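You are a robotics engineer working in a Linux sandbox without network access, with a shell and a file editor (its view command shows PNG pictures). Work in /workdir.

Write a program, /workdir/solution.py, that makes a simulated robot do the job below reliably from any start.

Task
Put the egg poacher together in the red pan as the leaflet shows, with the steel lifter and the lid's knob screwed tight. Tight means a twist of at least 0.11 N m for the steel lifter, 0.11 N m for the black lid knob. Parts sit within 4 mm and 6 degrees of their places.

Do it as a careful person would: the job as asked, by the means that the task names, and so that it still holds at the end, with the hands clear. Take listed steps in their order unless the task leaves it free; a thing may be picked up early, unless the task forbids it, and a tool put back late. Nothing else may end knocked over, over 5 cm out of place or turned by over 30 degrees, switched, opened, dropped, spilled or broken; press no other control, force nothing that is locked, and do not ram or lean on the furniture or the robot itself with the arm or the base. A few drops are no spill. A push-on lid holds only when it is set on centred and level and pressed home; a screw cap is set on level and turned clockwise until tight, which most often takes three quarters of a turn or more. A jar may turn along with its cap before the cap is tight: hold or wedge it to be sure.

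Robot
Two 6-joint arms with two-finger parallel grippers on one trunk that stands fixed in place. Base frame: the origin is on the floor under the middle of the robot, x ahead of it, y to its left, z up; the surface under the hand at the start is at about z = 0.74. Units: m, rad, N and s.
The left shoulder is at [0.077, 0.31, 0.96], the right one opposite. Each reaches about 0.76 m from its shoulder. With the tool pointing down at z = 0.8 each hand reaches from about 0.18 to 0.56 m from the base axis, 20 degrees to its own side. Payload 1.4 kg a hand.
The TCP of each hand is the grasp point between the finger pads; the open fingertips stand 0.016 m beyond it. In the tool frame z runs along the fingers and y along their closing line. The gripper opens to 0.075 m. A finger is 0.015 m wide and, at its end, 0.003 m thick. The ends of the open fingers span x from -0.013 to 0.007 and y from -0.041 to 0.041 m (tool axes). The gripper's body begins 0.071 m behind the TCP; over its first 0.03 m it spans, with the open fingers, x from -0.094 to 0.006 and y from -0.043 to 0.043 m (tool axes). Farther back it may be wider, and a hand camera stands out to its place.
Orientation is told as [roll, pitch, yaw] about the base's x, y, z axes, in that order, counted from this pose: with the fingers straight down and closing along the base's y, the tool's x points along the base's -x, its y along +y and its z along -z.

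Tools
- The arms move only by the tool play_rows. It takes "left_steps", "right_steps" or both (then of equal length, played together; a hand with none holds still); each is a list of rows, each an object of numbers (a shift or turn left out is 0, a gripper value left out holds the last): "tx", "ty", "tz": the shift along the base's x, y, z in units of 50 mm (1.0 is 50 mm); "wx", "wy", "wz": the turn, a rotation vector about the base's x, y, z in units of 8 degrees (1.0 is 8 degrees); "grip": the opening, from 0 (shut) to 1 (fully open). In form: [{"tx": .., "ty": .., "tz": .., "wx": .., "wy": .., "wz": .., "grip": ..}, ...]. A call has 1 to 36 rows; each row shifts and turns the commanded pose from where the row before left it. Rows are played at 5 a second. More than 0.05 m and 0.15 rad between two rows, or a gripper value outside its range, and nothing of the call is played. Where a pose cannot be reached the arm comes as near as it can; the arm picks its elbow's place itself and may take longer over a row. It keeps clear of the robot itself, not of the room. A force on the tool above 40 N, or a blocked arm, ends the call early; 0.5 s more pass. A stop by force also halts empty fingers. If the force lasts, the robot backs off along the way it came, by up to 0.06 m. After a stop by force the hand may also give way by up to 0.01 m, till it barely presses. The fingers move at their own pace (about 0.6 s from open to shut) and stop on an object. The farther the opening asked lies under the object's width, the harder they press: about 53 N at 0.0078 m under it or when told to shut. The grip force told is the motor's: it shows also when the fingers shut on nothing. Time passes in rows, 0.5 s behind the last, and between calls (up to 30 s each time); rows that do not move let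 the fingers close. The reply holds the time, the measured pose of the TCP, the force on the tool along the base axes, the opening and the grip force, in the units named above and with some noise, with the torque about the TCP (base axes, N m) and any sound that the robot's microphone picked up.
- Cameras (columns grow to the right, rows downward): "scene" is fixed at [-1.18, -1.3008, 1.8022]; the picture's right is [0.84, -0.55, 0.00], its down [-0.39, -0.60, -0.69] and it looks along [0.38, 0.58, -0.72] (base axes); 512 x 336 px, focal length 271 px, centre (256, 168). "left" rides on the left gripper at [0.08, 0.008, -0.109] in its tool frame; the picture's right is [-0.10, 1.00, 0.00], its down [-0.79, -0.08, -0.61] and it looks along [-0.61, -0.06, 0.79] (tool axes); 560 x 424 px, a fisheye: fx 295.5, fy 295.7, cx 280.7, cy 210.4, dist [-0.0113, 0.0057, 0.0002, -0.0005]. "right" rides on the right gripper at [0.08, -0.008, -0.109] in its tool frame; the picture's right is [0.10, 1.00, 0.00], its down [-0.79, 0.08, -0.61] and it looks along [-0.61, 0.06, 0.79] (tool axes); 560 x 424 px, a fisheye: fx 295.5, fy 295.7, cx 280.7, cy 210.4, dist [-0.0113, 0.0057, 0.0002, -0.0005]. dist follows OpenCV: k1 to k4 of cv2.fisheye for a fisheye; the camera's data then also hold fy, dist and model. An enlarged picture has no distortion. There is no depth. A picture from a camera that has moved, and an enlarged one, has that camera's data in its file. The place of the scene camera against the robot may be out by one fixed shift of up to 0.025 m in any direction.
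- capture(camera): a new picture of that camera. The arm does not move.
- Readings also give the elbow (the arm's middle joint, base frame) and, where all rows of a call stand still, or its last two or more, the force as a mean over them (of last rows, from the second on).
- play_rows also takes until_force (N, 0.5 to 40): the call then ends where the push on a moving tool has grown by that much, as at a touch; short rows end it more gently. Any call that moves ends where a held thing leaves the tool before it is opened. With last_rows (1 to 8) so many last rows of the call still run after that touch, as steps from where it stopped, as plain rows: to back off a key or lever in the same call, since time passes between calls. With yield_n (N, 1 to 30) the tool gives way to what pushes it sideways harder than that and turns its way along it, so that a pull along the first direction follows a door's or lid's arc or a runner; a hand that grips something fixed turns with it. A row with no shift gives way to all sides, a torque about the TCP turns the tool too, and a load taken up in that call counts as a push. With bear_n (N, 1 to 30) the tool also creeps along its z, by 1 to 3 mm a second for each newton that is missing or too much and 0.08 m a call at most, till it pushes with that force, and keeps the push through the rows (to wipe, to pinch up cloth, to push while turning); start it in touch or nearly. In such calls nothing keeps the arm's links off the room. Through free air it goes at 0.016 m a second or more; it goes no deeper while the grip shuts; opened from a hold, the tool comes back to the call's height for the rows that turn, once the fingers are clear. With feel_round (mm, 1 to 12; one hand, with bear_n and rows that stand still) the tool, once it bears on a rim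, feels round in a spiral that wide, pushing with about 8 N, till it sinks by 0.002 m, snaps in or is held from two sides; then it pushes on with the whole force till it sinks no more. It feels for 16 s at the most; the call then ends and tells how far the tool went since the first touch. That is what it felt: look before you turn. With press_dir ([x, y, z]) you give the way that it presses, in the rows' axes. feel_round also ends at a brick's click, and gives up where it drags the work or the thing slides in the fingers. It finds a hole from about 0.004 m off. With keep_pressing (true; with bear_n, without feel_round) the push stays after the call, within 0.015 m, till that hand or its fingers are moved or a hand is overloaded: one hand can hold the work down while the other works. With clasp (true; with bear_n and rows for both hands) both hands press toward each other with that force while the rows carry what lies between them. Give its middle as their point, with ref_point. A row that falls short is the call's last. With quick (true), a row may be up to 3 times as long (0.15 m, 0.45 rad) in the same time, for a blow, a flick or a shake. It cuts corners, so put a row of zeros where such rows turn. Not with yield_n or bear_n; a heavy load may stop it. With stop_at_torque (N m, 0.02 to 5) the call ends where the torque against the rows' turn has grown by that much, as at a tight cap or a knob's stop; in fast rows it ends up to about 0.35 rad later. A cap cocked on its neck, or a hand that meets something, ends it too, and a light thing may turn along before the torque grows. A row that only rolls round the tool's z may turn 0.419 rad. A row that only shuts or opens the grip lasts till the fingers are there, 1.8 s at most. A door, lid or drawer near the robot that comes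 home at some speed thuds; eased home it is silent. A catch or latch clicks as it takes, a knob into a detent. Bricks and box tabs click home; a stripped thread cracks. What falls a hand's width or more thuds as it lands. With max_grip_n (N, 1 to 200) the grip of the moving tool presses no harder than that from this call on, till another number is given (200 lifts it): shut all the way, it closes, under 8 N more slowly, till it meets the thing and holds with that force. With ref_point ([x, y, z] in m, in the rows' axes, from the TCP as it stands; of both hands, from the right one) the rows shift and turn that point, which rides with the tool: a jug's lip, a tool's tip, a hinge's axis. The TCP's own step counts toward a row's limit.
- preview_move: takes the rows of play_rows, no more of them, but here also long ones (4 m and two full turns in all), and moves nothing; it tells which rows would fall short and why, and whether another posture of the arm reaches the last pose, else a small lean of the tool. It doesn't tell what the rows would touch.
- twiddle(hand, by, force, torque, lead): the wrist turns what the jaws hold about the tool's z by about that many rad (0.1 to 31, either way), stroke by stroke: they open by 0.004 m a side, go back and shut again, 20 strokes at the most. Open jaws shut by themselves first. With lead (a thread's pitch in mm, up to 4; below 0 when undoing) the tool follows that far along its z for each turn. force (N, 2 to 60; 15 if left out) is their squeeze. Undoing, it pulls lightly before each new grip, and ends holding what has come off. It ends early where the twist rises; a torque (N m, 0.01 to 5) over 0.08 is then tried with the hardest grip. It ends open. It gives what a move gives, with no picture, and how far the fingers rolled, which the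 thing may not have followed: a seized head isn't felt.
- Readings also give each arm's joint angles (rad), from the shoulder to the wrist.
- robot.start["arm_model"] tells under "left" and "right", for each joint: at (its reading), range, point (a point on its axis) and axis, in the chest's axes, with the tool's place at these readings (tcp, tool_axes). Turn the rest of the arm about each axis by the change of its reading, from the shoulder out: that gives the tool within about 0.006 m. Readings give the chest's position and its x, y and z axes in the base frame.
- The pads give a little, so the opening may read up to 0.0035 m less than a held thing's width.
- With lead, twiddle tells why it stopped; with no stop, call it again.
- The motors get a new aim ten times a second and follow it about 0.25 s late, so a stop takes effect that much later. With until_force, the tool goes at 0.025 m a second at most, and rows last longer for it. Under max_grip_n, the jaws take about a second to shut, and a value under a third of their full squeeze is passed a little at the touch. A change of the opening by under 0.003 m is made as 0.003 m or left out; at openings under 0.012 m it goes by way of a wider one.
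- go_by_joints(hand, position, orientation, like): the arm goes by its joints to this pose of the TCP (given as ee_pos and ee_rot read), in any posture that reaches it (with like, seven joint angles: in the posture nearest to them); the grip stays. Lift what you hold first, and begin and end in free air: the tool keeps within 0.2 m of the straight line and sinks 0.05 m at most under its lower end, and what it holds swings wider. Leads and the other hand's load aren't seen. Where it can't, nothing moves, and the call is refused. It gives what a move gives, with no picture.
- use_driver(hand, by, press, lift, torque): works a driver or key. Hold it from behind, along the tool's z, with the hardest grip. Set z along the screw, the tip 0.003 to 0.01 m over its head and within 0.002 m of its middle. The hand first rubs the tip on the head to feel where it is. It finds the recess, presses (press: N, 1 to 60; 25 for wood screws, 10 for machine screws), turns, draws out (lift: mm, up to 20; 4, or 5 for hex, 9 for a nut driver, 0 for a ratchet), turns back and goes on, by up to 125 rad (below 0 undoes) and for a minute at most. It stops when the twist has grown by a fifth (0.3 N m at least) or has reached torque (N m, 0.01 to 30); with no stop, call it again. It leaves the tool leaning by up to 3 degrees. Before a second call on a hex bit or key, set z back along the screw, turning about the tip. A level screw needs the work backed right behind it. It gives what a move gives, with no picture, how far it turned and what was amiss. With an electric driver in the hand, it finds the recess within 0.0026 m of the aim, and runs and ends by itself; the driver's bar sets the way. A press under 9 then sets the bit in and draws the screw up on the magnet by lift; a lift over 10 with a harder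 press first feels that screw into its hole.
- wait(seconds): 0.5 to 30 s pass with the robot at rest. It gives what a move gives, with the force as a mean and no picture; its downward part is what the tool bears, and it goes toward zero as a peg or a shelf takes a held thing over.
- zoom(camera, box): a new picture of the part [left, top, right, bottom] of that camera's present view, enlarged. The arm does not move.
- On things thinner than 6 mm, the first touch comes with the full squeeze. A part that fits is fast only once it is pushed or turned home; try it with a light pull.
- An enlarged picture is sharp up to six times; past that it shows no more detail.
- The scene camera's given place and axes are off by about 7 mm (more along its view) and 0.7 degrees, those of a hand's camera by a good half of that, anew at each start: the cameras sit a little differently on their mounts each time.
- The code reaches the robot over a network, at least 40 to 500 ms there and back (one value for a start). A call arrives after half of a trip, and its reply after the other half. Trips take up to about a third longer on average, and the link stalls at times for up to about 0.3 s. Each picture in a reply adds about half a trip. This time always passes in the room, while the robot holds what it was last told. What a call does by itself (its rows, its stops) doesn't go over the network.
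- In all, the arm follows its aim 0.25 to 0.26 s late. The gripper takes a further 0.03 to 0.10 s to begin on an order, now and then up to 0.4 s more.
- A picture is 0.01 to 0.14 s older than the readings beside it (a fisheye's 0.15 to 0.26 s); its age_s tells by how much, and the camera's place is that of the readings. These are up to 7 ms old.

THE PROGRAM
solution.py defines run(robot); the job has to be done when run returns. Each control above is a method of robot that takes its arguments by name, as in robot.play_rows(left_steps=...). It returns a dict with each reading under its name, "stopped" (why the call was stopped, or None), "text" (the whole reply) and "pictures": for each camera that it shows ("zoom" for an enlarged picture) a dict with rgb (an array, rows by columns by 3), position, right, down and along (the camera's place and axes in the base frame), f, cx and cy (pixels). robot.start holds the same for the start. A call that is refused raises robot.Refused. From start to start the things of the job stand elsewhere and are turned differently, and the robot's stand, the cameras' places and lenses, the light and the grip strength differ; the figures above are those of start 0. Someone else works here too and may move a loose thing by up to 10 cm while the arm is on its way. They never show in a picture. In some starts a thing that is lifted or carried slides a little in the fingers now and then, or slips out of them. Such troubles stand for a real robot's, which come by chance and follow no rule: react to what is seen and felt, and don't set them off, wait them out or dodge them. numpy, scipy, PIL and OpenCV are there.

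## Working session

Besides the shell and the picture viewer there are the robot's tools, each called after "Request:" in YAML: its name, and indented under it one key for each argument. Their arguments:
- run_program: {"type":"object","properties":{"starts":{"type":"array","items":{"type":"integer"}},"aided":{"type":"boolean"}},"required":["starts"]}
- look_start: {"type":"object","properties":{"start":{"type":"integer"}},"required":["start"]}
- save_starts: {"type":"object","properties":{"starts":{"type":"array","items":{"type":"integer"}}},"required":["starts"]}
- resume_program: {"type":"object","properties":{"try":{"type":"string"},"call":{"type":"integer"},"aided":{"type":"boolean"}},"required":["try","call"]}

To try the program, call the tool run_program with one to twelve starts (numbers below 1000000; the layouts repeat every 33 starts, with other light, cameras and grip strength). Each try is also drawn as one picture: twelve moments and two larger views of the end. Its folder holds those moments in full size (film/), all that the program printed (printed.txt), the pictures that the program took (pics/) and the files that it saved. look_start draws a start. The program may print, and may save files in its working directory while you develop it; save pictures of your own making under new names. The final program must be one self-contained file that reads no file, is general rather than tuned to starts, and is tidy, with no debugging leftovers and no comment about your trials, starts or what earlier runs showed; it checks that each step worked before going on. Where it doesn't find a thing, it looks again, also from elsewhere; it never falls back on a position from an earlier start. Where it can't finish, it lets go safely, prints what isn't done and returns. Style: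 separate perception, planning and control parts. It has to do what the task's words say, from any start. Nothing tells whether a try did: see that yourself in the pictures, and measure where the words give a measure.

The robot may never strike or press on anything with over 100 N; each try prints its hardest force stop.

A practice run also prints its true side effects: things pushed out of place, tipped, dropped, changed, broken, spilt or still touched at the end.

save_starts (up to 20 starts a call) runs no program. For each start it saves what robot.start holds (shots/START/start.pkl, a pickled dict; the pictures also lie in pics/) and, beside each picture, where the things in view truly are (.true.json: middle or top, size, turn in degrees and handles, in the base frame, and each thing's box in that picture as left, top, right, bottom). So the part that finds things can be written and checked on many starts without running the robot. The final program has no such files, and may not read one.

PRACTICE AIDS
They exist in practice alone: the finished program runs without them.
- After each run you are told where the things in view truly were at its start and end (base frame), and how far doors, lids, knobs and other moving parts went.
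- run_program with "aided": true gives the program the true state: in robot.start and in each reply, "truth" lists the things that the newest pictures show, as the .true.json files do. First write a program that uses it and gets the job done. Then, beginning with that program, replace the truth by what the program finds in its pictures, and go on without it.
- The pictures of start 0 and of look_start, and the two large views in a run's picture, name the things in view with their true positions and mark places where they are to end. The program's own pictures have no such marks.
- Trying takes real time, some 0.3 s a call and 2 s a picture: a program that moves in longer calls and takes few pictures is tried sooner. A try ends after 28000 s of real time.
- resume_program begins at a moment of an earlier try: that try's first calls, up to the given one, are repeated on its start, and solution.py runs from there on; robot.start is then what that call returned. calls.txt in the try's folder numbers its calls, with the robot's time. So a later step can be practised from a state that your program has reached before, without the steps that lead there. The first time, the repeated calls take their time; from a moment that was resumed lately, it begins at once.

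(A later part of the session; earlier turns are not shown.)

```bash
cd /workdir; cat src/a_geometry.py src/b_parts.py src/b_shapes.py
```

```text
"""Assembles the egg poacher: plate, lifter, four cups, lid and knob, in the leaflet's order.

The file has four parts: geometry (arms and parts), perception, planning and control,
followed by the job that ties them together. Lengths are in metres and angles in radians,
unless a name or a comment says otherwise. A pose is a 4 x 4 matrix in the base frame; most
functions also take arrays of poses.
"""
import functools
import itertools
from dataclasses import dataclass, field

import cv2
import numpy as np
from scipy import fft, ndimage, sparse
from scipy.spatial.transform import Rotation


class Mishap(Exception):
    """A step went otherwise than planned."""


# ======================================================================================
# Geometry
# ======================================================================================

MM = 1e-3
DEG = np.pi / 180
X, Y, Z = np.eye(3)
SIDES = ("left", "right")
TABLE_Z = 0.74


def shift(vectors):
    vectors = np.asarray(vectors, float)
    poses = np.tile(np.eye(4), vectors.shape[:-1] + (1, 1))
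    poses[..., :3, 3] = vectors
    return poses


def rotate(vectors):
    """The turns given by rotation vectors."""
    poses = shift(np.zeros(np.shape(vectors)))
    matrices = Rotation.from_rotvec(np.reshape(vectors, (-1, 3))).as_matrix()
    poses[..., :3, :3] = matrices.reshape(poses.shape[:-2] + (3, 3))
    return poses


def spin(axis, angles):
    return rotate(np.multiply.outer(angles, axis))


def raised(pose, heights):
    return shift(np.multiply.outer(heights, Z)) @ pose


def levelled(pose):
    return shift(place_of(pose)) @ spin(Z, yaw_of(pose))


def place_of(pose):
    return pose[..., :3, 3]


def axis_of(pose):
    return pose[..., :3, 2]


def inverse(pose):
    return np.linalg.inv(pose)


def transform(pose, points):
    return points @ np.swapaxes(pose[..., :3, :3], -1, -2) + pose[..., None, :3, 3]


def nudged(pose, step):
    """The pose shifted by step[:3] and turned about its own origin by step[3:]."""
    centre = place_of(pose)
    return shift(centre + step[..., :3]) @ rotate(step[..., 3:]) @ shift(-centre) @ pose


def difference(pose, reference):
    """The step that takes the reference to the pose."""
    turn = pose[..., :3, :3] @ np.swapaxes(reference[..., :3, :3], -1, -2)
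    vectors = Rotation.from_matrix(turn.reshape(-1, 3, 3)).as_rotvec().reshape(turn.shape[:-1])
    return np.concatenate([place_of(pose) - place_of(reference), vectors], -1)


def length(vectors):
    return np.linalg.norm(vectors, axis=-1)


def unit(vectors):
    return vectors / (length(vectors)[..., None] + 1e-12)


def wrap(angle, period=2 * np.pi):
    return (angle + period / 2) % period - period / 2


def heading(vector):
    return np.arctan2(vector[..., 1], vector[..., 0])


def yaw_of(pose):
    return heading(pose[..., :3, 0])


def tilt(pose):
    return np.arccos(np.clip(pose[..., 2, 2], -1, 1))


def apart(a, b):
    """The level distance between two poses."""
    return length(a[..., :2, 3] - b[..., :2, 3])


def around(count):
    return np.arange(count) * 2 * np.pi / count


def circle(angles):
    return np.stack([np.cos(angles), np.sin(angles), np.zeros_like(angles)], -1)


def lattice(*axes):
    """All combinations of the values, one to a row."""
    return np.stack(np.meshgrid(*axes, indexing="ij"), -1).reshape(-1, len(axes)).astype(float)


# ---- The arms ------------------------------------------------------------------------

TOOL_DOWN = np.diag([-1.0, 1.0, -1.0, 1.0])
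ARM_BASE = {"left": np.array([0.06, 0.3, 0.96]), "right": np.array([0.06, -0.3, 0.96])}
SHOULDER, UPPER_ARM, FOREARM, WRIST = 0.02, 0.264, np.array([-0.06, 0, 0.245]), 0.074
TCP_FROM_WRIST = np.array([0.044, 0, 0.1664])
JOINT_LOW = np.array([-2.583, -1.535, 0.45, -1.535, -1.535, -2.059])
JOINT_HIGH = np.array([2.583, 2.059, 2.88, 1.535, 1.535, 2.059])
ELBOW_STRAIGHT = np.arctan2(-FOREARM[0], FOREARM[2])
STIFFNESS = np.array([80, 80, 80, 20, 10, 10])  # of the joints, in N m a radian
FULL_OPENING = 0.075
PAD = np.array([0.3, 0, 11]) * MM  # the middle of the fingers' ends, in the tool frame


def tool_pose(pad, yaw=0.0, pitch=0.0):
    """The hand with its pads at a point, leant from straight down so that it points toward the yaw."""
    return shift(pad) @ spin(Z, yaw) @ spin(-Y, pitch) @ TOOL_DOWN @ shift(-PAD)


def forward(side, q):
    offsets = (ARM_BASE[side], SHOULDER * X, UPPER_ARM * Z, FOREARM, WRIST * Z, 0 * Z)
    pose = np.eye(4)
    for k, (offset, axis) in enumerate(zip(offsets, (Z, Y, Y, Y, X, Z))):
        pose = pose @ shift(offset) @ spin(axis, q[..., k])
    return pose @ shift(TCP_FROM_WRIST)


def joints_for(side, pose, elbow_range=(ELBOW_STRAIGHT, np.pi + ELBOW_STRAIGHT)):
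    """The elbow-up joint angles of a tool pose; the tool falls short rather than leave the elbow's range."""
    wrist = place_of(pose) - pose[..., :3, :3] @ TCP_FROM_WRIST - ARM_BASE[side]
    swing = heading(wrist)
    cos, sin = np.cos(swing)[..., None], np.sin(swing)[..., None]
    ahead = cos * pose[..., 0, :3] + sin * pose[..., 1, :3]
    across = cos * pose[..., 1, :3] - sin * pose[..., 0, :3]
    lean = -np.arcsin(np.clip(across[..., 2], -1, 1))
    pitch = np.arctan2(ahead[..., 2], pose[..., 2, 2]) % (2 * np.pi)
    roll = np.arctan2(across[..., 0], across[..., 1])
    out = length(wrist[..., :2]) - SHOULDER - WRIST * np.sin(pitch)
    rise = wrist[..., 2] - WRIST * np.cos(pitch)
    forearm = length(FOREARM)
    cosine = (out ** 2 + rise ** 2 - UPPER_ARM ** 2 - forearm ** 2) / (2 * UPPER_ARM * forearm)
    bend = np.clip(np.arccos(np.clip(cosine, -1, 1)), *np.subtract(elbow_range, ELBOW_STRAIGHT))
    shoulder = np.arctan2(out, rise) - np.arctan2(forearm * np.sin(bend), UPPER_ARM + forearm * np.cos(bend))
    elbow = bend + ELBOW_STRAIGHT
    return np.stack([swing, shoulder, elbow, pitch - shoulder - elbow, lean, roll], -1)


def give(side, q, force):
    """How far the soft joints have to be sent past q for the pads to exert a force there."""
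    poses = forward(side, q[..., None, :] + np.r_[np.zeros((1, 6)), 1e-6 * np.eye(6)])
    work = place_of(poses @ shift(PAD)) @ force
    return (work[..., 1:] - work[..., :1]) / 1e-6 / STIFFNESS


def leeway(q):
    """How far the joints stand from their nearest limit; below zero, the pose is out of reach."""
    return np.minimum(q - JOINT_LOW, JOINT_HIGH - q).min(-1)


class ArmModel:
    """Relates one arm's readings to where its hand and its camera truly are.

    The errors are six joint offsets, a step of the camera on its mount, and the rise, roll
    and pitch of the arm's base.
    """

    USUAL = np.array([0, 0.7, 0, 0, 0, 0, 0, 0, 0, 0, 0, 0, 0, 0, -0.7]) * DEG
    SPREAD = np.r_[np.array([2, 0.6, 0.7, 2, 2, 2]) * DEG, [5 * MM] * 3, [0.4 * DEG] * 3,
                   1 * MM, 0.15 * DEG, 0.3 * DEG]
    SAG = np.array([0, 0, 0, 0.018, 0, 0])  # how far the wrist droops under the hand held level

    def __init__(self, side, given_mount, errors=USUAL):
        self.side, self.given_mount, self.errors = side, given_mount, errors
        self.mount = nudged(given_mount, errors[6:12])
        base = shift(ARM_BASE[side])
        self.base = nudged(base, np.r_[0, 0, errors[12:], 0]) @ inverse(base)

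    def _bias(self, q):
        return self.errors[:6] + self.SAG * np.sin(q[..., 1:4].sum(-1, keepdims=True))

    def tool(self, q):
        """The true tool pose at the read joint angles q."""
        return self.base @ forward(self.side, q + self._bias(q))

    def joints(self, pose, *elbow_range):
        """The read joint angles that put the tool at a true pose."""
        q = joints_for(self.side, inverse(self.base) @ pose, *elbow_range)
        return q - self._bias(q - self.errors[:6])

    def nearest_joints(self, pose, least_elbow):
        """Joint angles within their ranges that bring the tool near a pose."""
        q = self.joints(pose, (least_elbow, JOINT_HIGH[2] - 0.06))
        return np.clip(q, JOINT_LOW + 0.02, JOINT_HIGH - 0.02)


# ---- The hand ------------------------------------------------------------------------

# A finger's sections along the tool's z, in mm: z, its two edges in x, and its thickness.
FINGER = np.array([(16, 7.7, -7.3, 1.8), (-9, 7.7, -24, 6), (-40, 7.7, -46, 18),
                   (-55, 7.7, -92, 25), (-71, 7.7, -94, 25)])


def hand_hulls(opening):
    """Convex bodies that cover what the hand's own camera sees of it, in the tool frame."""
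    hulls = [lattice((-94, -40, 9), (-45, 0, 45), (-64, -100)) * MM,
             lattice((-72, -40, -12), (-32, 0, 32), (-90, -170)) * MM]
    for sign, k in itertools.product((1, -1), range(len(FINGER) - 1)):
        corners = [lattice((near, far), (0, thick), (z,)) for z, near, far, thick in FINGER[k:k + 2]]
        hulls.append((np.vstack(corners) * MM + [0, opening / 2, 0]) * [1, sign, 1])
    return hulls


# ---- Shapes, all given in mm ---------------------------------------------------------

SHARP, ROUND, UNSEEN = 2, 1, 0  # how a corner of a profile shows in a picture


def spaced(a, b, spacing):
    """Evenly spaced points between a and b."""
    count = max(1, round(length(b - a) / spacing))
    return a + (np.arange(count)[:, None] + 0.5) / count * (b - a)


class Lathe:
    """A solid of revolution about z; its profile of (r, z, kind) runs counterclockwise."""

    def __init__(self, profile, spacing, pose=np.eye(4)):
        self.pose, self.spacing = pose, spacing * MM
        self.corners, self.kinds = np.array(profile)[:, :2] * MM, np.array(profile)[:, 2]
        self.normals = unit(np.diff(self.corners, axis=0))[:, ::-1] * [1, -1]
        self.levels = (self.normals * self.corners[1:]).sum(1)
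        rings = [(k, a) for k, (r, _) in enumerate(self.corners) if self.kinds[k] != UNSEEN
                 for a in around(int(max(12, 2 * np.pi * r / self.spacing)))]
        self.ring, self.ring_angle = np.array([k for k, _ in rings], int), np.array([a for _, a in rings])

    def edges(self, eye):
        """The creases and the silhouette for an eye: points and the directions of the edges there."""
        outward = circle(self.ring_angle)
        points = [outward * self.corners[self.ring, :1] + Z * self.corners[self.ring, 1:]]
        facing = np.c_[outward @ eye, np.full(len(outward), eye[2])] @ self.normals.T > self.levels
        before, after = (facing[np.arange(len(facing)), np.clip(self.ring - k, 0, len(self.levels) - 1)] for k in (1, 0))
        shown = (before != after) | (self.kinds[self.ring] == SHARP) & before
        points, tangents = [points[0][shown]], [np.cross(Z, outward[shown])]
        for k, (normal, level) in enumerate(zip(self.normals, self.levels)):
            reach = normal[0] * length(eye[:2])
            if reach > abs(level - normal[1] * eye[2]) and length(self.corners[k + 1] - self.corners[k]) > 2 * MM:
                for side in circle(heading(eye) + np.array([-1, 1]) * np.arccos((level - normal[1] * eye[2]) / reach)):
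                    a, b = self.corners[k:k + 2] @ np.array([side, Z])
                    points.append(spaced(a, b, self.spacing))
                    tangents.append(np.tile(unit(b - a), (len(points[-1]), 1)))
        return np.vstack(points), np.vstack(tangents)

    def hides(self, points, eye):
        """Whether the solid stands between each point and the eye."""
        ray, (across, up) = unit(eye - points), self.normals.T
        rest, slope = self.levels - up * points[:, 2:], up * ray[:, 2:]
        a = across ** 2 * (ray[:, :2] ** 2).sum(1, keepdims=True) - slope ** 2 + 1e-12
        b = across ** 2 * (ray[:, :2] * points[:, :2]).sum(1, keepdims=True) + rest * slope
        c = across ** 2 * (points[:, :2] ** 2).sum(1, keepdims=True) - rest ** 2
        distance = (np.multiply.outer([-1, 1], np.sqrt(np.maximum(b * b - a * c, 0))) - b) / a
        hit = points[:, None] + distance[..., None] * ray[:, None]
        hit = np.stack([length(hit[..., :2]), hit[..., 2]], -1)
        on_face = length(hit - self.corners[1:]) + length(hit - self.corners[:-1]) \
            < length(np.diff(self.corners, axis=0)) + 1e-6
        return (on_face & (distance > 1.5 * MM)).any((0, 2))

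    def surface(self, spacing):
        profile = np.vstack([np.r_[[a], spaced(a, b, spacing)] for a, b in zip(self.corners, self.corners[1:])])
        return np.vstack([r * circle(around(int(2 * np.pi * r / spacing) + 3)) + z * Z for r, z in profile])


class Block:
    """A box between two corners; its edges are left out so far from their ends."""

    def __init__(self, low, high, spacing, rounding=0.0, pose=np.eye(4)):
        self.low, self.high, self.pose = np.array(low) * MM, np.array(high) * MM, pose
        corners = lattice(*zip(self.low, self.high))
        lines = [(a, b, unit(b - a) * rounding * MM) for a, b in itertools.combinations(corners, 2)
                 if (a != b).sum() == 1 and length(b - a) > 2 * rounding * MM]
        points = [spaced(a + inset, b - inset, spacing * MM) for a, b, inset in lines]
        self.points = np.vstack(points)
        self.tangents = np.repeat([unit(b - a) for a, b, _ in lines], [len(p) for p in points], axis=0)

    def edges(self, eye):
        return self.points, self.tangents

    def hides(self, points, eye):
        ray = unit(eye - points) + 1e-9
        bounds = np.array([self.low - points, self.high - points]) / ray
        return bounds.max(0).min(1) > np.maximum(bounds.min(0).max(1), 0) + 0.5 * MM

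    def surface(self, spacing):
        axes = [np.linspace(a, b, int((b - a) / spacing) + 2) for a, b in zip(self.low, self.high)]
        return np.vstack([lattice(*[axis[[0, -1]] if i == k else axis for i, axis in enumerate(axes)])
                          for k in range(3)])


def rod(a, b, radius, spacing):
    a, b = np.array(a) * MM, np.array(b) * MM
    pose = shift(a) @ spin(Z, heading(b - a)) @ spin(Y, np.pi / 2)
    return Lathe([(0, 0, UNSEEN), (radius, 0, UNSEEN), (radius, length(b - a) / MM, UNSEEN)], spacing, pose)


class Shape:
    """A thing's shape as a set of solids. Its origin is the middle of its underside.

    Its marks are the solids that show how it is turned about z. It looks the same after a turn
    by its period (0 for any turn), and can lie at rest with the given tilts. Its sheets have no
    edges of their own, and its glass hides nothing.
    """

    def __init__(self, name, solids, marks=(), period=0, tilts=(0,), weight=0.0, sheets=(), glass=()):
        self.name, self.solids, self.marks = name, [*solids, *marks], marks
        self.sheets, self.glass, self.weight = sheets, glass, weight
        self.period, self.tilts = period * DEG, np.array(tilts) * DEG
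        self.cloud = self.surface(1.4 * MM)
        self.middle = (self.cloud.max(0) + self.cloud.min(0)) / 2
        self.radius = length(self.cloud - self.middle).max()
        self.sparse = self.surface(self.radius / 12)

    def resting(self, spot, turn):
        """The pose with a given turn whose middle is over a spot and whose lowest point is as high as that."""
        centred = turn @ shift(-self.middle)
        return shift(spot - transform(centred, self.sparse)[..., 2:].min(-2) * Z) @ centred

    def centre(self, pose):
        return place_of(pose @ shift(self.middle))

    def surface(self, spacing):
        solids = (*self.solids, *self.sheets, *self.glass)
        return np.vstack([transform(solid.pose, solid.surface(spacing)) for solid in solids])

    def may_hide(self, pose, centre, radius, eye):
        """Whether the thing comes near the eye's line of sight to a ball."""
        ray, own = centre - eye, self.centre(pose) - eye
        return length(own - np.clip(own @ ray / (ray @ ray), 0, 1) * ray) < self.radius + radius

    def hides(self, pose, points, eye, own=False):
        hidden = np.zeros(len(points), bool)
        for solid in self.solids if own else (*self.solids, *self.sheets):
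            local = transform(inverse(pose @ solid.pose), np.r_[points, [eye]])
            hidden |= solid.hides(local[:-1], local[-1])
        return hidden

    def outline(self, pose, eye, marks_only=False):
        """The edges that an eye sees of the thing at a pose: points and directions."""
        points, tangents = [], []
        for solid in self.marks if marks_only else self.solids:
            whole = pose @ solid.pose
            own_points, own_tangents = solid.edges(transform(inverse(whole), eye[None])[0])
            points.append(transform(whole, own_points))
            tangents.append(own_tangents @ whole[:3, :3].T)
        points, tangents = np.vstack(points), np.vstack(tangents)
        shown = ~self.hides(pose, points, eye, own=True)
        return points[shown], tangents[shown]


def stud(foot, top):
    return Lathe([(3, foot, ROUND), (3, top - 1, ROUND), (2.2, top, ROUND), (0, top, UNSEEN)], 2.5)


def pan_handle(end):
    bars = (((97, 30), (113, 30)), ((122, 19), (122, -19)), ((97, -30), (113, -30)))
    return [rod((end * a[0], a[1], 54.7), (end * b[0], b[1], 54.7), 4.8, 4) for a, b in bars]


LEDGE, RIM, PLATE_TOP, FLANGE, LID_LIP, LID_TOP = np.array([40, 67.5, 1.6, 27, 6.5, 29]) * MM
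STUD_LENGTH = 14.4 * MM
HOLES = circle(around(4) + np.pi / 4) * 50.1 * MM

PAN = Shape("pan", [
    Lathe([(0, 0, UNSEEN), (80.7, 1, ROUND), (82.7, 3, ROUND), (82.7, 36.6, UNSEEN), (92.3, 36.6, ROUND),
           (96, 66.5, SHARP), (95.5, 67.5, UNSEEN), (91.5, 67.5, SHARP), (89.8, 39.5, UNSEEN),
           (80.2, 39.5, SHARP), (80.2, 2.4, UNSEEN), (0, 2.4, UNSEEN)], 9)],
    marks=pan_handle(1) + pan_handle(-1), period=180)
PLATE = Shape("cup plate", [
    Lathe([(82, 0, UNSEEN), (88.6, 0, ROUND), (88.6, 1.6, SHARP), (82, 1.6, UNSEEN)], 8), stud(1.6, 16)],
    marks=[Lathe([(34, 1.6, UNSEEN), (29, 1.6, SHARP), (29, 0, ROUND), (34, 0, UNSEEN)], 6, shift(hole))
           for hole in HOLES],
    period=90, weight=1.5, sheets=[Lathe([(82, 1.6, UNSEEN), (0, 1.6, UNSEEN)], 8)])
LIFTER = Shape("steel lifter", [
    Lathe([(0, 0, UNSEEN), (8.4, 0, SHARP), (9, 0.6, ROUND), (9, 15.5, SHARP), (12, 19, SHARP), (12, 32, ROUND),
           (11.4, 33.4, ROUND), (10, 34, ROUND), (0, 34, UNSEEN)], 2)], tilts=(0, 90, 180))
CUP_RIM = [(29, 27, UNSEEN), (32.5, 27, ROUND), (32.5, 29, SHARP), (26.4, 29, SHARP), (25.9, 27, UNSEEN)]
CUP = Shape("cup", [
    Lathe([(0, 0, UNSEEN), (20.1, 0, ROUND), (22.1, 2, ROUND), *CUP_RIM[:-1], (20, 2, UNSEEN), (0, 2, UNSEEN)], 4)],
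    marks=[Block((27.6, -7.8, 29), (30.5, 7.8, 45.6), 1.6, 1.6)], period=360, tilts=(0, 68, 20, 165))
LID = Shape("glass lid", [
    Lathe([(85, 0, UNSEEN), (88, 0, ROUND), (88, 6.5, UNSEEN), (97, 6.5, ROUND), (97, 9.4, SHARP),
           (85.3, 11, SHARP), (85, 0, UNSEEN)], 8),
    Lathe([(0, 27, UNSEEN), (16.1, 27, UNSEEN), (16.1, 29, SHARP), (0, 29, UNSEEN)], 3), stud(29, 43.4)],
    weight=3.3, glass=[Lathe([(85, 11, UNSEEN), (55, 21.5, UNSEEN), (16, 27, UNSEEN)], 8)])
KNOB = Shape("lid knob", [
    Lathe([(0, 0, UNSEEN), (11.3, 0, ROUND), (11.9, 0.6, ROUND), (11.9, 21.7, UNSEEN), (19.5, 21.7, ROUND),
           (20, 22.2, ROUND), (20, 31.4, ROUND), (19.2, 33.2, ROUND), (17.4, 34, ROUND), (0, 34, UNSEEN)], 2.5)],
    tilts=(0, 90, 70, 180))
BOARD = Shape("board", [Block((-150, -150, 0), (150, 150, 10), 12, 20)], period=90)
LEAFLET = Shape("leaflet", [Block((0, -210, 0), (1, 210, 300), 12, pose=spin(Y, 30 * DEG))], period=360)
```

```bash
cd /workdir; cat src/c_view.py src/d_fit.py
```

```text
# ======================================================================================
# Perception
# ======================================================================================

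def sample(image, uv):
    """Bilinear samples of an image at an array of pixel positions."""
    flat = np.asarray(uv, np.float32).reshape(-1, 2)
    padded = np.zeros((-(-len(flat) // 1024) * 1024, 2), np.float32)
    padded[:len(flat)] = flat
    values = cv2.remap(image, padded.reshape(-1, 1024, 2), None, cv2.INTER_LINEAR)
    return values.reshape(len(padded), -1)[:len(flat)].reshape(np.shape(uv)[:-1] + image.shape[2:])


def blur(image, sigma):
    return cv2.GaussianBlur(image, (0, 0), sigma)


def squared_slopes(image):
    """The gradient of a picture's logarithm as a complex number (down, right), squared."""
    soft = np.log(blur(image, 0.8) + 20)
    return ((cv2.Sobel(soft, -1, 0, 1) + 1j * cv2.Sobel(soft, -1, 1, 0)) ** 2).mean(-1)


def edginess(image):
    """Near one on an edge, with twice the angle of its normal as the phase."""
    squares = squared_slopes(image)
    return squares / (abs(squares) + 0.3 ** 2)


def given_pose(picture):
    axes = np.array([picture["right"], picture["down"], picture["along"]]).T
    return shift(picture["position"]) @ rotate(Rotation.from_matrix(axes).as_rotvec())


class View:
    """A hand camera's picture, with the true pose of the camera and what the hand hides."""

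    def __init__(self, picture, model, opening):
        self.picture, self.side, self.opening = picture, model.side, opening
        self.rgb = picture["rgb"].astype(np.float32)
        self.f, self._blurred = picture["f"], {}
        self.focal = np.array([picture["f"], picture.get("fy", picture["f"])])
        self.centre = np.array([picture["cx"], picture["cy"]])
        self.lens = picture["dist"] if picture.get("model") == "fisheye" else None
        read_tool = given_pose(picture) @ inverse(model.given_mount)
        self.q = joints_for(self.side, read_tool)
        self.place(model)

    def place(self, model, pose=None):
        self.pose = model.tool(self.q) @ model.mount if pose is None else pose
        self.tool = self.pose @ inverse(model.mount)
        self.eye = self.pose[:3, 3]
        self.free = self._free_mask()

    def blurred(self, sigma):
        sigma = 1.4 ** round(np.log(max(sigma, 0.7)) / np.log(1.4))
        if sigma not in self._blurred:
            self._blurred[sigma] = blur(self.rgb, sigma)
        return self._blurred[sigma]

    def edges(self):
        edges = edginess(self.rgb) * self.free
        return blur(np.dstack([edges.real, edges.imag]), 1)

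    def _bend(self, angle):
        return 1 + np.polyval(np.r_[self.lens[::-1], 0], angle ** 2)

    def project(self, points, pose=None):
        pose = self.pose if pose is None else pose
        local = (points - pose[:3, 3]) @ pose[:3, :3]
        if self.lens is None:
            scale = 1 / np.maximum(local[..., 2], 1e-4)
        else:
            radius = np.hypot(local[..., 0], local[..., 1]) + 1e-12
            angle = np.arctan2(radius, local[..., 2])
            scale = angle * self._bend(angle) / radius
        return self.centre + self.focal * local[..., :2] * scale[..., None]

    def local_rays(self, uv):
        xy = (uv - self.centre) / self.focal
        if self.lens is None:
            return unit(np.concatenate([xy, np.ones_like(xy[..., :1])], -1))
        bent = angle = np.linalg.norm(xy, axis=-1, keepdims=True)
        for _ in range(4):
            angle = bent / self._bend(angle)
        return np.concatenate([unit(xy) * np.sin(angle), np.cos(angle)], -1)

    def on_level(self, uv, z):
        """Where the rays through these pixels meet the level z."""
        rays = self.local_rays(np.asarray(uv, float)) @ self.pose[:3, :3].T
        return self.eye + rays * (z - self.eye[2]) / np.minimum(rays[..., 2:], -1e-3)

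    def edge_pixels(self, points, tangents, pose=None):
        """Where an outline's points fall in the picture, and its normals there."""
        uv = self.project(points, pose)
        along = unit(self.project(points + 1e-4 * tangents, pose) - uv)
        return uv, along[..., ::-1] * [-1, 1]

    def hide(self, mask, points):
        """Clears the picture of a convex body in a mask."""
        hull = cv2.convexHull(np.int32(np.clip(self.project(points), -3000, 3000)))
        cv2.fillConvexPoly(mask, hull, 0)

    def _free_mask(self):
        mask = np.ones(self.rgb.shape[:2], np.uint8)
        for hull in hand_hulls(self.opening):
            self.hide(mask, transform(self.tool, hull))
        if self.lens is not None:
            rows, columns = np.indices(mask.shape)
            mask[np.hypot(columns - self.centre[0], rows - self.centre[1]) > 1.04 * self.f] = 0
        size = 2 * int(max(2, self.f / 250)) + 1
        return cv2.erode(mask, np.ones((size, size)), borderValue=0).astype(np.float32)

    def sees(self, points):
        return sample(self.free, self.project(points)) > 0.99


def level_grid(step, x_range, y_range):
    """The points of a map on the floor, with x along its rows and y along its columns."""
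    x, y = np.meshgrid(np.arange(*x_range, step), np.arange(*y_range, step), indexing="ij")
    return np.stack([x, y, np.zeros_like(x)], -1)


def top_view(view, grid, hiders=()):
    """The picture laid onto a level grid, and where it is valid."""
    uv, free = view.project(grid), view.free.copy()
    for thing in hiders:
        view.hide(free, transform(thing.pose, thing.shape.sparse))
    return sample(view.rgb, uv), (sample(free, uv) > 0.99) & (length(grid - view.eye) < 0.55)


def erode(mask, size):
    return cv2.erode(mask.astype(np.uint8), np.ones((size, size))) > 0


def dilate(mask, size):
    return ~erode(~mask, size)


def coloured(image, red_to_green, green_to_blue):
    """Where the ratios of a picture's colours lie within two ranges."""
    red, green, blue = np.moveaxis(blur(image, 1.2) + 1, -1, 0)
    return ((red > red_to_green[0] * green) & (red < red_to_green[1] * green)
            & (green > green_to_blue[0] * blue) & (green < green_to_blue[1] * blue))


WOOD, YELLOW, RED = ((1.06, 1.45), (1.12, 1.65)), ((0.9, 1.55), (1.75, 300)), ((1.5, 300), (0.55, 1.5))


def balance(views):
    """Takes the colour cast out of one camera's pictures, by the grey of the open fingers."""
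    spots = lattice((-20, -12, -4), (-42, 42), (-20, -26, -32)) * MM
    colours = np.vstack([sample(blur(view.rgb, 2), view.project(transform(view.tool, spots))) for view in views]) + 1
    cast = np.median(colours / colours[:, 1:2], axis=0)
    for view in views:
        view.rgb /= cast


def strongest_edges(profile, offsets):
    """The offset and height of the peak in each row of edge strengths."""
    best = np.clip(profile.argmax(1), 1, len(offsets) - 2)
    before, peak, after = (profile[np.arange(len(best)), best + k] for k in (-1, 0, 1))
    fraction = 0.5 * (after - before) / np.maximum(2 * peak - before - after, 1e-9)
    return offsets[best] + np.clip(fraction, -1, 1) * (offsets[1] - offsets[0]), peak


def best_of(scored, count):
    return [item for _, item in sorted(scored, key=lambda entry: -entry[0])[:count]]


def jacobian(function, x, step=1e-5):
    value = function(x)
    return np.stack([(function(x + step * e) - value) / step for e in np.eye(len(x))], -1)


# ---- Calibration: the readings are some degrees off, anew at each start ---------------

def finger_edges(views, model):
    """Finds the open fingers' outline in the mean of one camera's pictures.

    Returns the outline's points in the tool frame, their pixels and the normals there.
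    """
    half = 500 * views[0].opening
    lines = (((-8.7, 0, 14), (-35.05, 0, -25)), ((7.7, 5.3, -6), (7.7, 1.73, 14)),
             ((7.7, 17.8, -40), (7.7, 6.16, -12)))
    points, tangents = [], []
    for sign, (a, b) in itertools.product((1, -1), lines):
        a, b = ((np.array(p) + [0, half, 0]) * [1, sign, 1] * MM for p in (a, b))
        points += list(np.linspace(a, b, 14)[1:-1])
        tangents += [unit(b - a) * sign] * 12
    points, tangents, view = np.array(points), np.array(tangents), views[0]
    grey = np.mean([v.rgb for v in views], axis=(0, 3))
    soft = blur(np.log(grey + 10), 1.5)
    _, normals = view.edge_pixels(points, tangents, model.mount)
    steps, best = np.arange(-16, 17), []
    for z in steps:
        uv = view.project(points - lattice(steps, steps, [z])[:, None] * MM, model.mount)
        contrast = np.clip(sample(soft, uv + 2 * normals) - sample(soft, uv - 2 * normals), -0.3, 0.3).mean(1)
        best.append((contrast.max(), uv[contrast.argmax()].copy()))
    uv = best_of(best, 1)[0]
    offsets = np.arange(-4, 4.1, 0.5)
    line = uv[:, None] + offsets[:, None] * normals[:, None]
    sharp = blur(grey, 0.8)
    rise = sample(sharp, line + normals[:, None]) - sample(sharp, line - normals[:, None])
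    return points, uv + strongest_edges(rise, offsets)[0][:, None] * normals, normals


def grain_features(view):
    """SIFT features of the table's wood grain: their places, descriptors and rays."""
    step = 1.25 * MM
    grid = level_grid(step, (0.14, 0.9), view.eye[1] + np.array([-0.45, 0.45])) + TABLE_Z * Z
    image, valid = top_view(view, grid)
    mask = erode(valid & coloured(image, *WOOD), 7)
    grey, weight = image.mean(-1), mask.astype(np.float32)
    grain = blur(grey, 0.7) * (blur(weight, 8) + 1e-6) / (blur(grey * weight, 8) + 1e-3) - 1
    grain = np.clip(128 + 700 * grain * weight, 0, 255).astype(np.uint8)
    sift = cv2.SIFT_create(1500, contrastThreshold=0.01)
    found = {k.pt: k for k in sift.detect(grain, erode(mask, 5).astype(np.uint8))}
    keys, descriptors = sift.compute(grain, [cv2.KeyPoint(*k.pt, k.size, 0) for k in found.values()])
    places = grid[0, 0] + np.array([(k.pt[1], k.pt[0], 0) for k in keys]).reshape(-1, 3) * step
    return places[:, :2], descriptors, view.local_rays(view.project(places))


def grain_matches(views):
    """Spots of the table seen in two pictures: the pictures' numbers and the two rays."""
    features, numbers, rays = [grain_features(v) for v in views], [], []
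    for i, j in itertools.combinations(range(len(views)), 2):
        (xy_i, sift_i, rays_i), (xy_j, sift_j, rays_j) = features[i], features[j]
        if min(len(xy_i), len(xy_j)) < 20:
            continue
        pairs = np.array([(a.queryIdx, a.trainIdx) for a, b in cv2.BFMatcher().knnMatch(sift_i, sift_j, 2)
                          if a.distance < 0.8 * b.distance], int).reshape(-1, 2)
        pairs = pairs[np.linalg.norm(xy_i[pairs[:, 0]] - xy_j[pairs[:, 1]], axis=1) < 0.12]
        if len(pairs) < 12:
            continue
        _, agree = cv2.findHomography(xy_i[pairs[:, 0]], xy_j[pairs[:, 1]], cv2.RANSAC, 1.5 * MM)
        pairs = pairs[agree[:, 0] > 0]
        if len(pairs) >= 12:
            for a, b in pairs[::1 + len(pairs) // 80]:
                numbers.append((i, j))
                rays.append((rays_i[a], rays_j[b]))
    return np.array(numbers, int).reshape(-1, 2), np.array(rays).reshape(-1, 2, 3)


def calibrate(views, models):
    """Fits each arm's joint offsets and camera mount, and each picture's pose.

    The wood grain has to agree between all pictures, and the fingers have to lie where the
    camera sees them. Returns the new arm models and the median misfit on the table.
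    """
    numbers, rays = grain_matches(views)
    own = {s: [i for i, v in enumerate(views) if v.side == s] for s in SIDES}
    fingers = {s: finger_edges([views[i] for i in own[s]], models[s]) for s in SIDES}
    play = np.repeat([0.6 * MM, 0.1 * DEG], 3)
    poses, joints = np.array([v.pose for v in views]), np.array([v.q for v in views])
    errors, count = np.array([models[s].errors for s in SIDES]), len(views)
    size = 6 * count + errors.size

    def spots(step):
        moved = nudged(poses, step)[numbers]
        world = np.einsum("nkij,nkj->nki", moved[..., :3, :3], rays)
        return moved[..., :2, 3] + world[..., :2] * (TABLE_Z - moved[..., 2:3, 3]) / world[..., 2:]

    def arm_misfit(side, error):
        model = ArmModel(side, models[side].given_mount, error)
        points, uv, normals = fingers[side]
        outline = ((views[own[side][0]].project(points, model.mount) - uv) * normals).sum(1)
        cameras = difference(poses[own[side]], model.tool(joints[own[side]]) @ model.mount)
        return np.r_[(cameras / play).ravel(), (error - model.USUAL) / model.SPREAD, outline / 0.3]

    for tolerance in np.geomspace(40 * MM, 0.8 * MM, 14).tolist() + [0.8 * MM] * 4:
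        gaps = -np.diff(spots(np.zeros(6)), axis=1)[:, 0]
        weight = 1 / (1.5 * MM) / np.sqrt(1 + (gaps ** 2).sum(1) / tolerance ** 2)
        slopes = jacobian(spots, np.zeros(6)) * np.array([1, -1])[:, None, None] * weight[:, None, None, None]
        rows = np.broadcast_to(2 * np.arange(len(gaps))[:, None, None, None] + np.arange(2)[:, None], slopes.shape)
        columns = np.broadcast_to(6 * numbers[:, :, None, None] + np.arange(6), slopes.shape)
        table = sparse.csr_matrix((slopes.ravel(), (rows.ravel(), columns.ravel())), (gaps.size, size))
        normal, pull = (table.T @ table).toarray(), table.T @ (gaps * weight[:, None]).ravel()
        for k, side in enumerate(SIDES):
            misfit = arm_misfit(side, errors[k])
            block = np.zeros((len(misfit), size))
            block[:, 6 * count + 15 * k:][:, :15] = jacobian(lambda e: arm_misfit(side, e), errors[k])
            for row, i in enumerate(own[side]):
                block[6 * row:6 * row + 6, 6 * i:6 * i + 6] = np.diag(1 / play)
            trust, edge = np.ones(len(misfit)), slice(-len(fingers[side][0]), None)
            trust[edge] /= 1 + (misfit[edge] * 0.5 * MM / tolerance) ** 2
            normal, pull = normal + block.T * trust @ block, pull + block.T * trust @ misfit
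        step = -np.linalg.solve(normal, pull)
        poses = nudged(poses, step[:6 * count].reshape(-1, 6))
        errors = errors + step[6 * count:].reshape(2, -1)
    fitted = {s: ArmModel(s, models[s].given_mount, e) for s, e in zip(SIDES, errors)}
    for view, pose in zip(views, poses):
        view.place(fitted[view.side], pose)
    return fitted, np.median(np.linalg.norm(gaps, axis=1)) if len(gaps) > 200 else np.inf


# ---- Fitting a shape's outline to the edges in pictures ------------------------------

def edges_near(view, points, tangents, reach):
    """Searches a picture across an outline, up to the reach to either side.

    Returns the directions of search, and for each point the offsets and the worth (0 to 1)
    of its best edges.
    """
    across = unit(np.cross(tangents, points - view.eye))
    pixel = np.median(length(points - view.eye)) / view.f
    step = max(reach / 16, 0.7 * pixel)
    count = int(max(4, reach / step)) + 2
    offsets = np.arange(-count, count + 1) * step
    uv = view.project(points)
    normal = (view.project(points + step * across) - uv) / step
    along = unit(normal)[:, ::-1] * [-1, 1] * (2 * step / pixel)
    strips = uv[:, None] + offsets[:, None] * normal[:, None] + np.multiply.outer([-1, 0, 1], along)[:, :, None]
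    colour = sample(view.blurred(0.8 * step / pixel), strips)
    mean = colour.mean(0)
    strength = length(mean[:, 2:] - mean[:, :-2]) - 0.4 * length(colour[2] - colour[0])[:, 1:-1]
    before, here, after = strength[:, :-2], strength[:, 1:-1], strength[:, 2:]
    contrast = np.maximum(here, 0) / (length(mean[:, 2:-2]) + 60)
    worth = contrast ** 2 / (contrast ** 2 + 0.025 ** 2) * (here > before) * (here >= after)
    places = offsets[2:-2] + 0.5 * step * (after - before) / np.maximum(2 * here - before - after, 1e-6)
    best = np.argsort(-worth, axis=1)[:, :4]
    return across, np.take_along_axis(places, best, 1), np.take_along_axis(worth, best, 1), step


class Evidence:
    """The edges near a shape's outline in some pictures, as a function of a small step of its pose."""

    def __init__(self, shape, pose, views, reach, others=(), marks_only=False):
        self.centre, self.count, found = shape.centre(pose), 0, []
        for view in views:
            points, tangents = shape.outline(pose, view.eye, marks_only)
            seen = view.sees(points)
            for other in others:
                if other.shape.may_hide(other.pose, self.centre, shape.radius, view.eye):
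                    seen &= ~other.shape.hides(other.pose, points, view.eye)
            if seen.sum() >= 8:
                across, places, worth, step = edges_near(view, points[seen], tangents[seen], reach)
                slopes = np.c_[across, np.cross(points[seen] - self.centre, across)]
                slack = np.hypot(1.3 * step, (0.15 if len(views) == 1 else 0.6) * MM)
                found.append((slopes / slack, places / slack, worth))
                self.count += len(worth)
        found = found or [(np.zeros((1, 6)), np.zeros((1, 4)), np.zeros((1, 4)))]
        self.slopes, self.places, self.worth = (np.vstack(column) for column in zip(*found))

    def matches(self, steps, stride=1):
        misses = self.places[::stride].astype(np.float32) - (steps @ self.slopes[::stride].T).astype(np.float32)[..., None]
        return self.worth[::stride].astype(np.float32) * np.exp(-0.5 * misses ** 2)

    def score(self, steps, stride=1):
        return self.matches(steps, stride).max(-1).mean(-1)

    def surplus(self, steps):
        """How many more of the outline's points are found than by chance."""
        return (self.score(steps) - 0.3) * self.count

    def search(self, spread):
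        """The best step among random ones, drawn ever closer round the best."""
        random, centre, width = np.random.default_rng(0), np.zeros(6), spread
        for _ in range(4):
            steps = np.r_[[centre], centre + width * random.normal(size=(400, 6))]
            merit = self.score(steps, 1 + len(self.slopes) // 200) - 0.004 * ((steps / spread) ** 2).sum(1)
            centre, width = steps[merit.argmax()], 0.55 * width
        return centre

    def refine(self, step, offset, spread):
        """Weighted least squares from a step, held by a prior from which the pose is already offset."""
        rows = np.arange(len(self.slopes))
        for _ in range(6):
            matches = self.matches(step)
            best = matches.argmax(1)
            weighted = self.slopes.T * matches[rows, best] * 40 / len(rows)
            step = np.linalg.solve(weighted @ self.slopes + np.diag(spread ** -2.0),
                                   weighted @ self.places[rows, best] - offset / spread ** 2)
        return step


def fit(shape, pose, views, spread, others=(), reaches=(12 * MM, 4 * MM, 1.5 * MM)):
    """The pose near a given one that best lays the shape's outline on the pictures' edges.

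    The spread tells how far off the given pose may be. Returns the pose and the share of the
    outline that was found.
    """
    total = np.zeros(6)
    for reach in reaches:
        evidence = Evidence(shape, pose, views, reach, others)
        limit = np.repeat([0.4 * reach, 0.4 * reach / shape.radius], 3)
        step = evidence.refine(evidence.search(np.minimum(spread, limit)), total, spread)
        pose = shift(evidence.centre + step[:3]) @ rotate(step[3:]) @ shift(-evidence.centre) @ pose
        total += step
    return pose, evidence.score(step) * min(1, evidence.count / 30)
```

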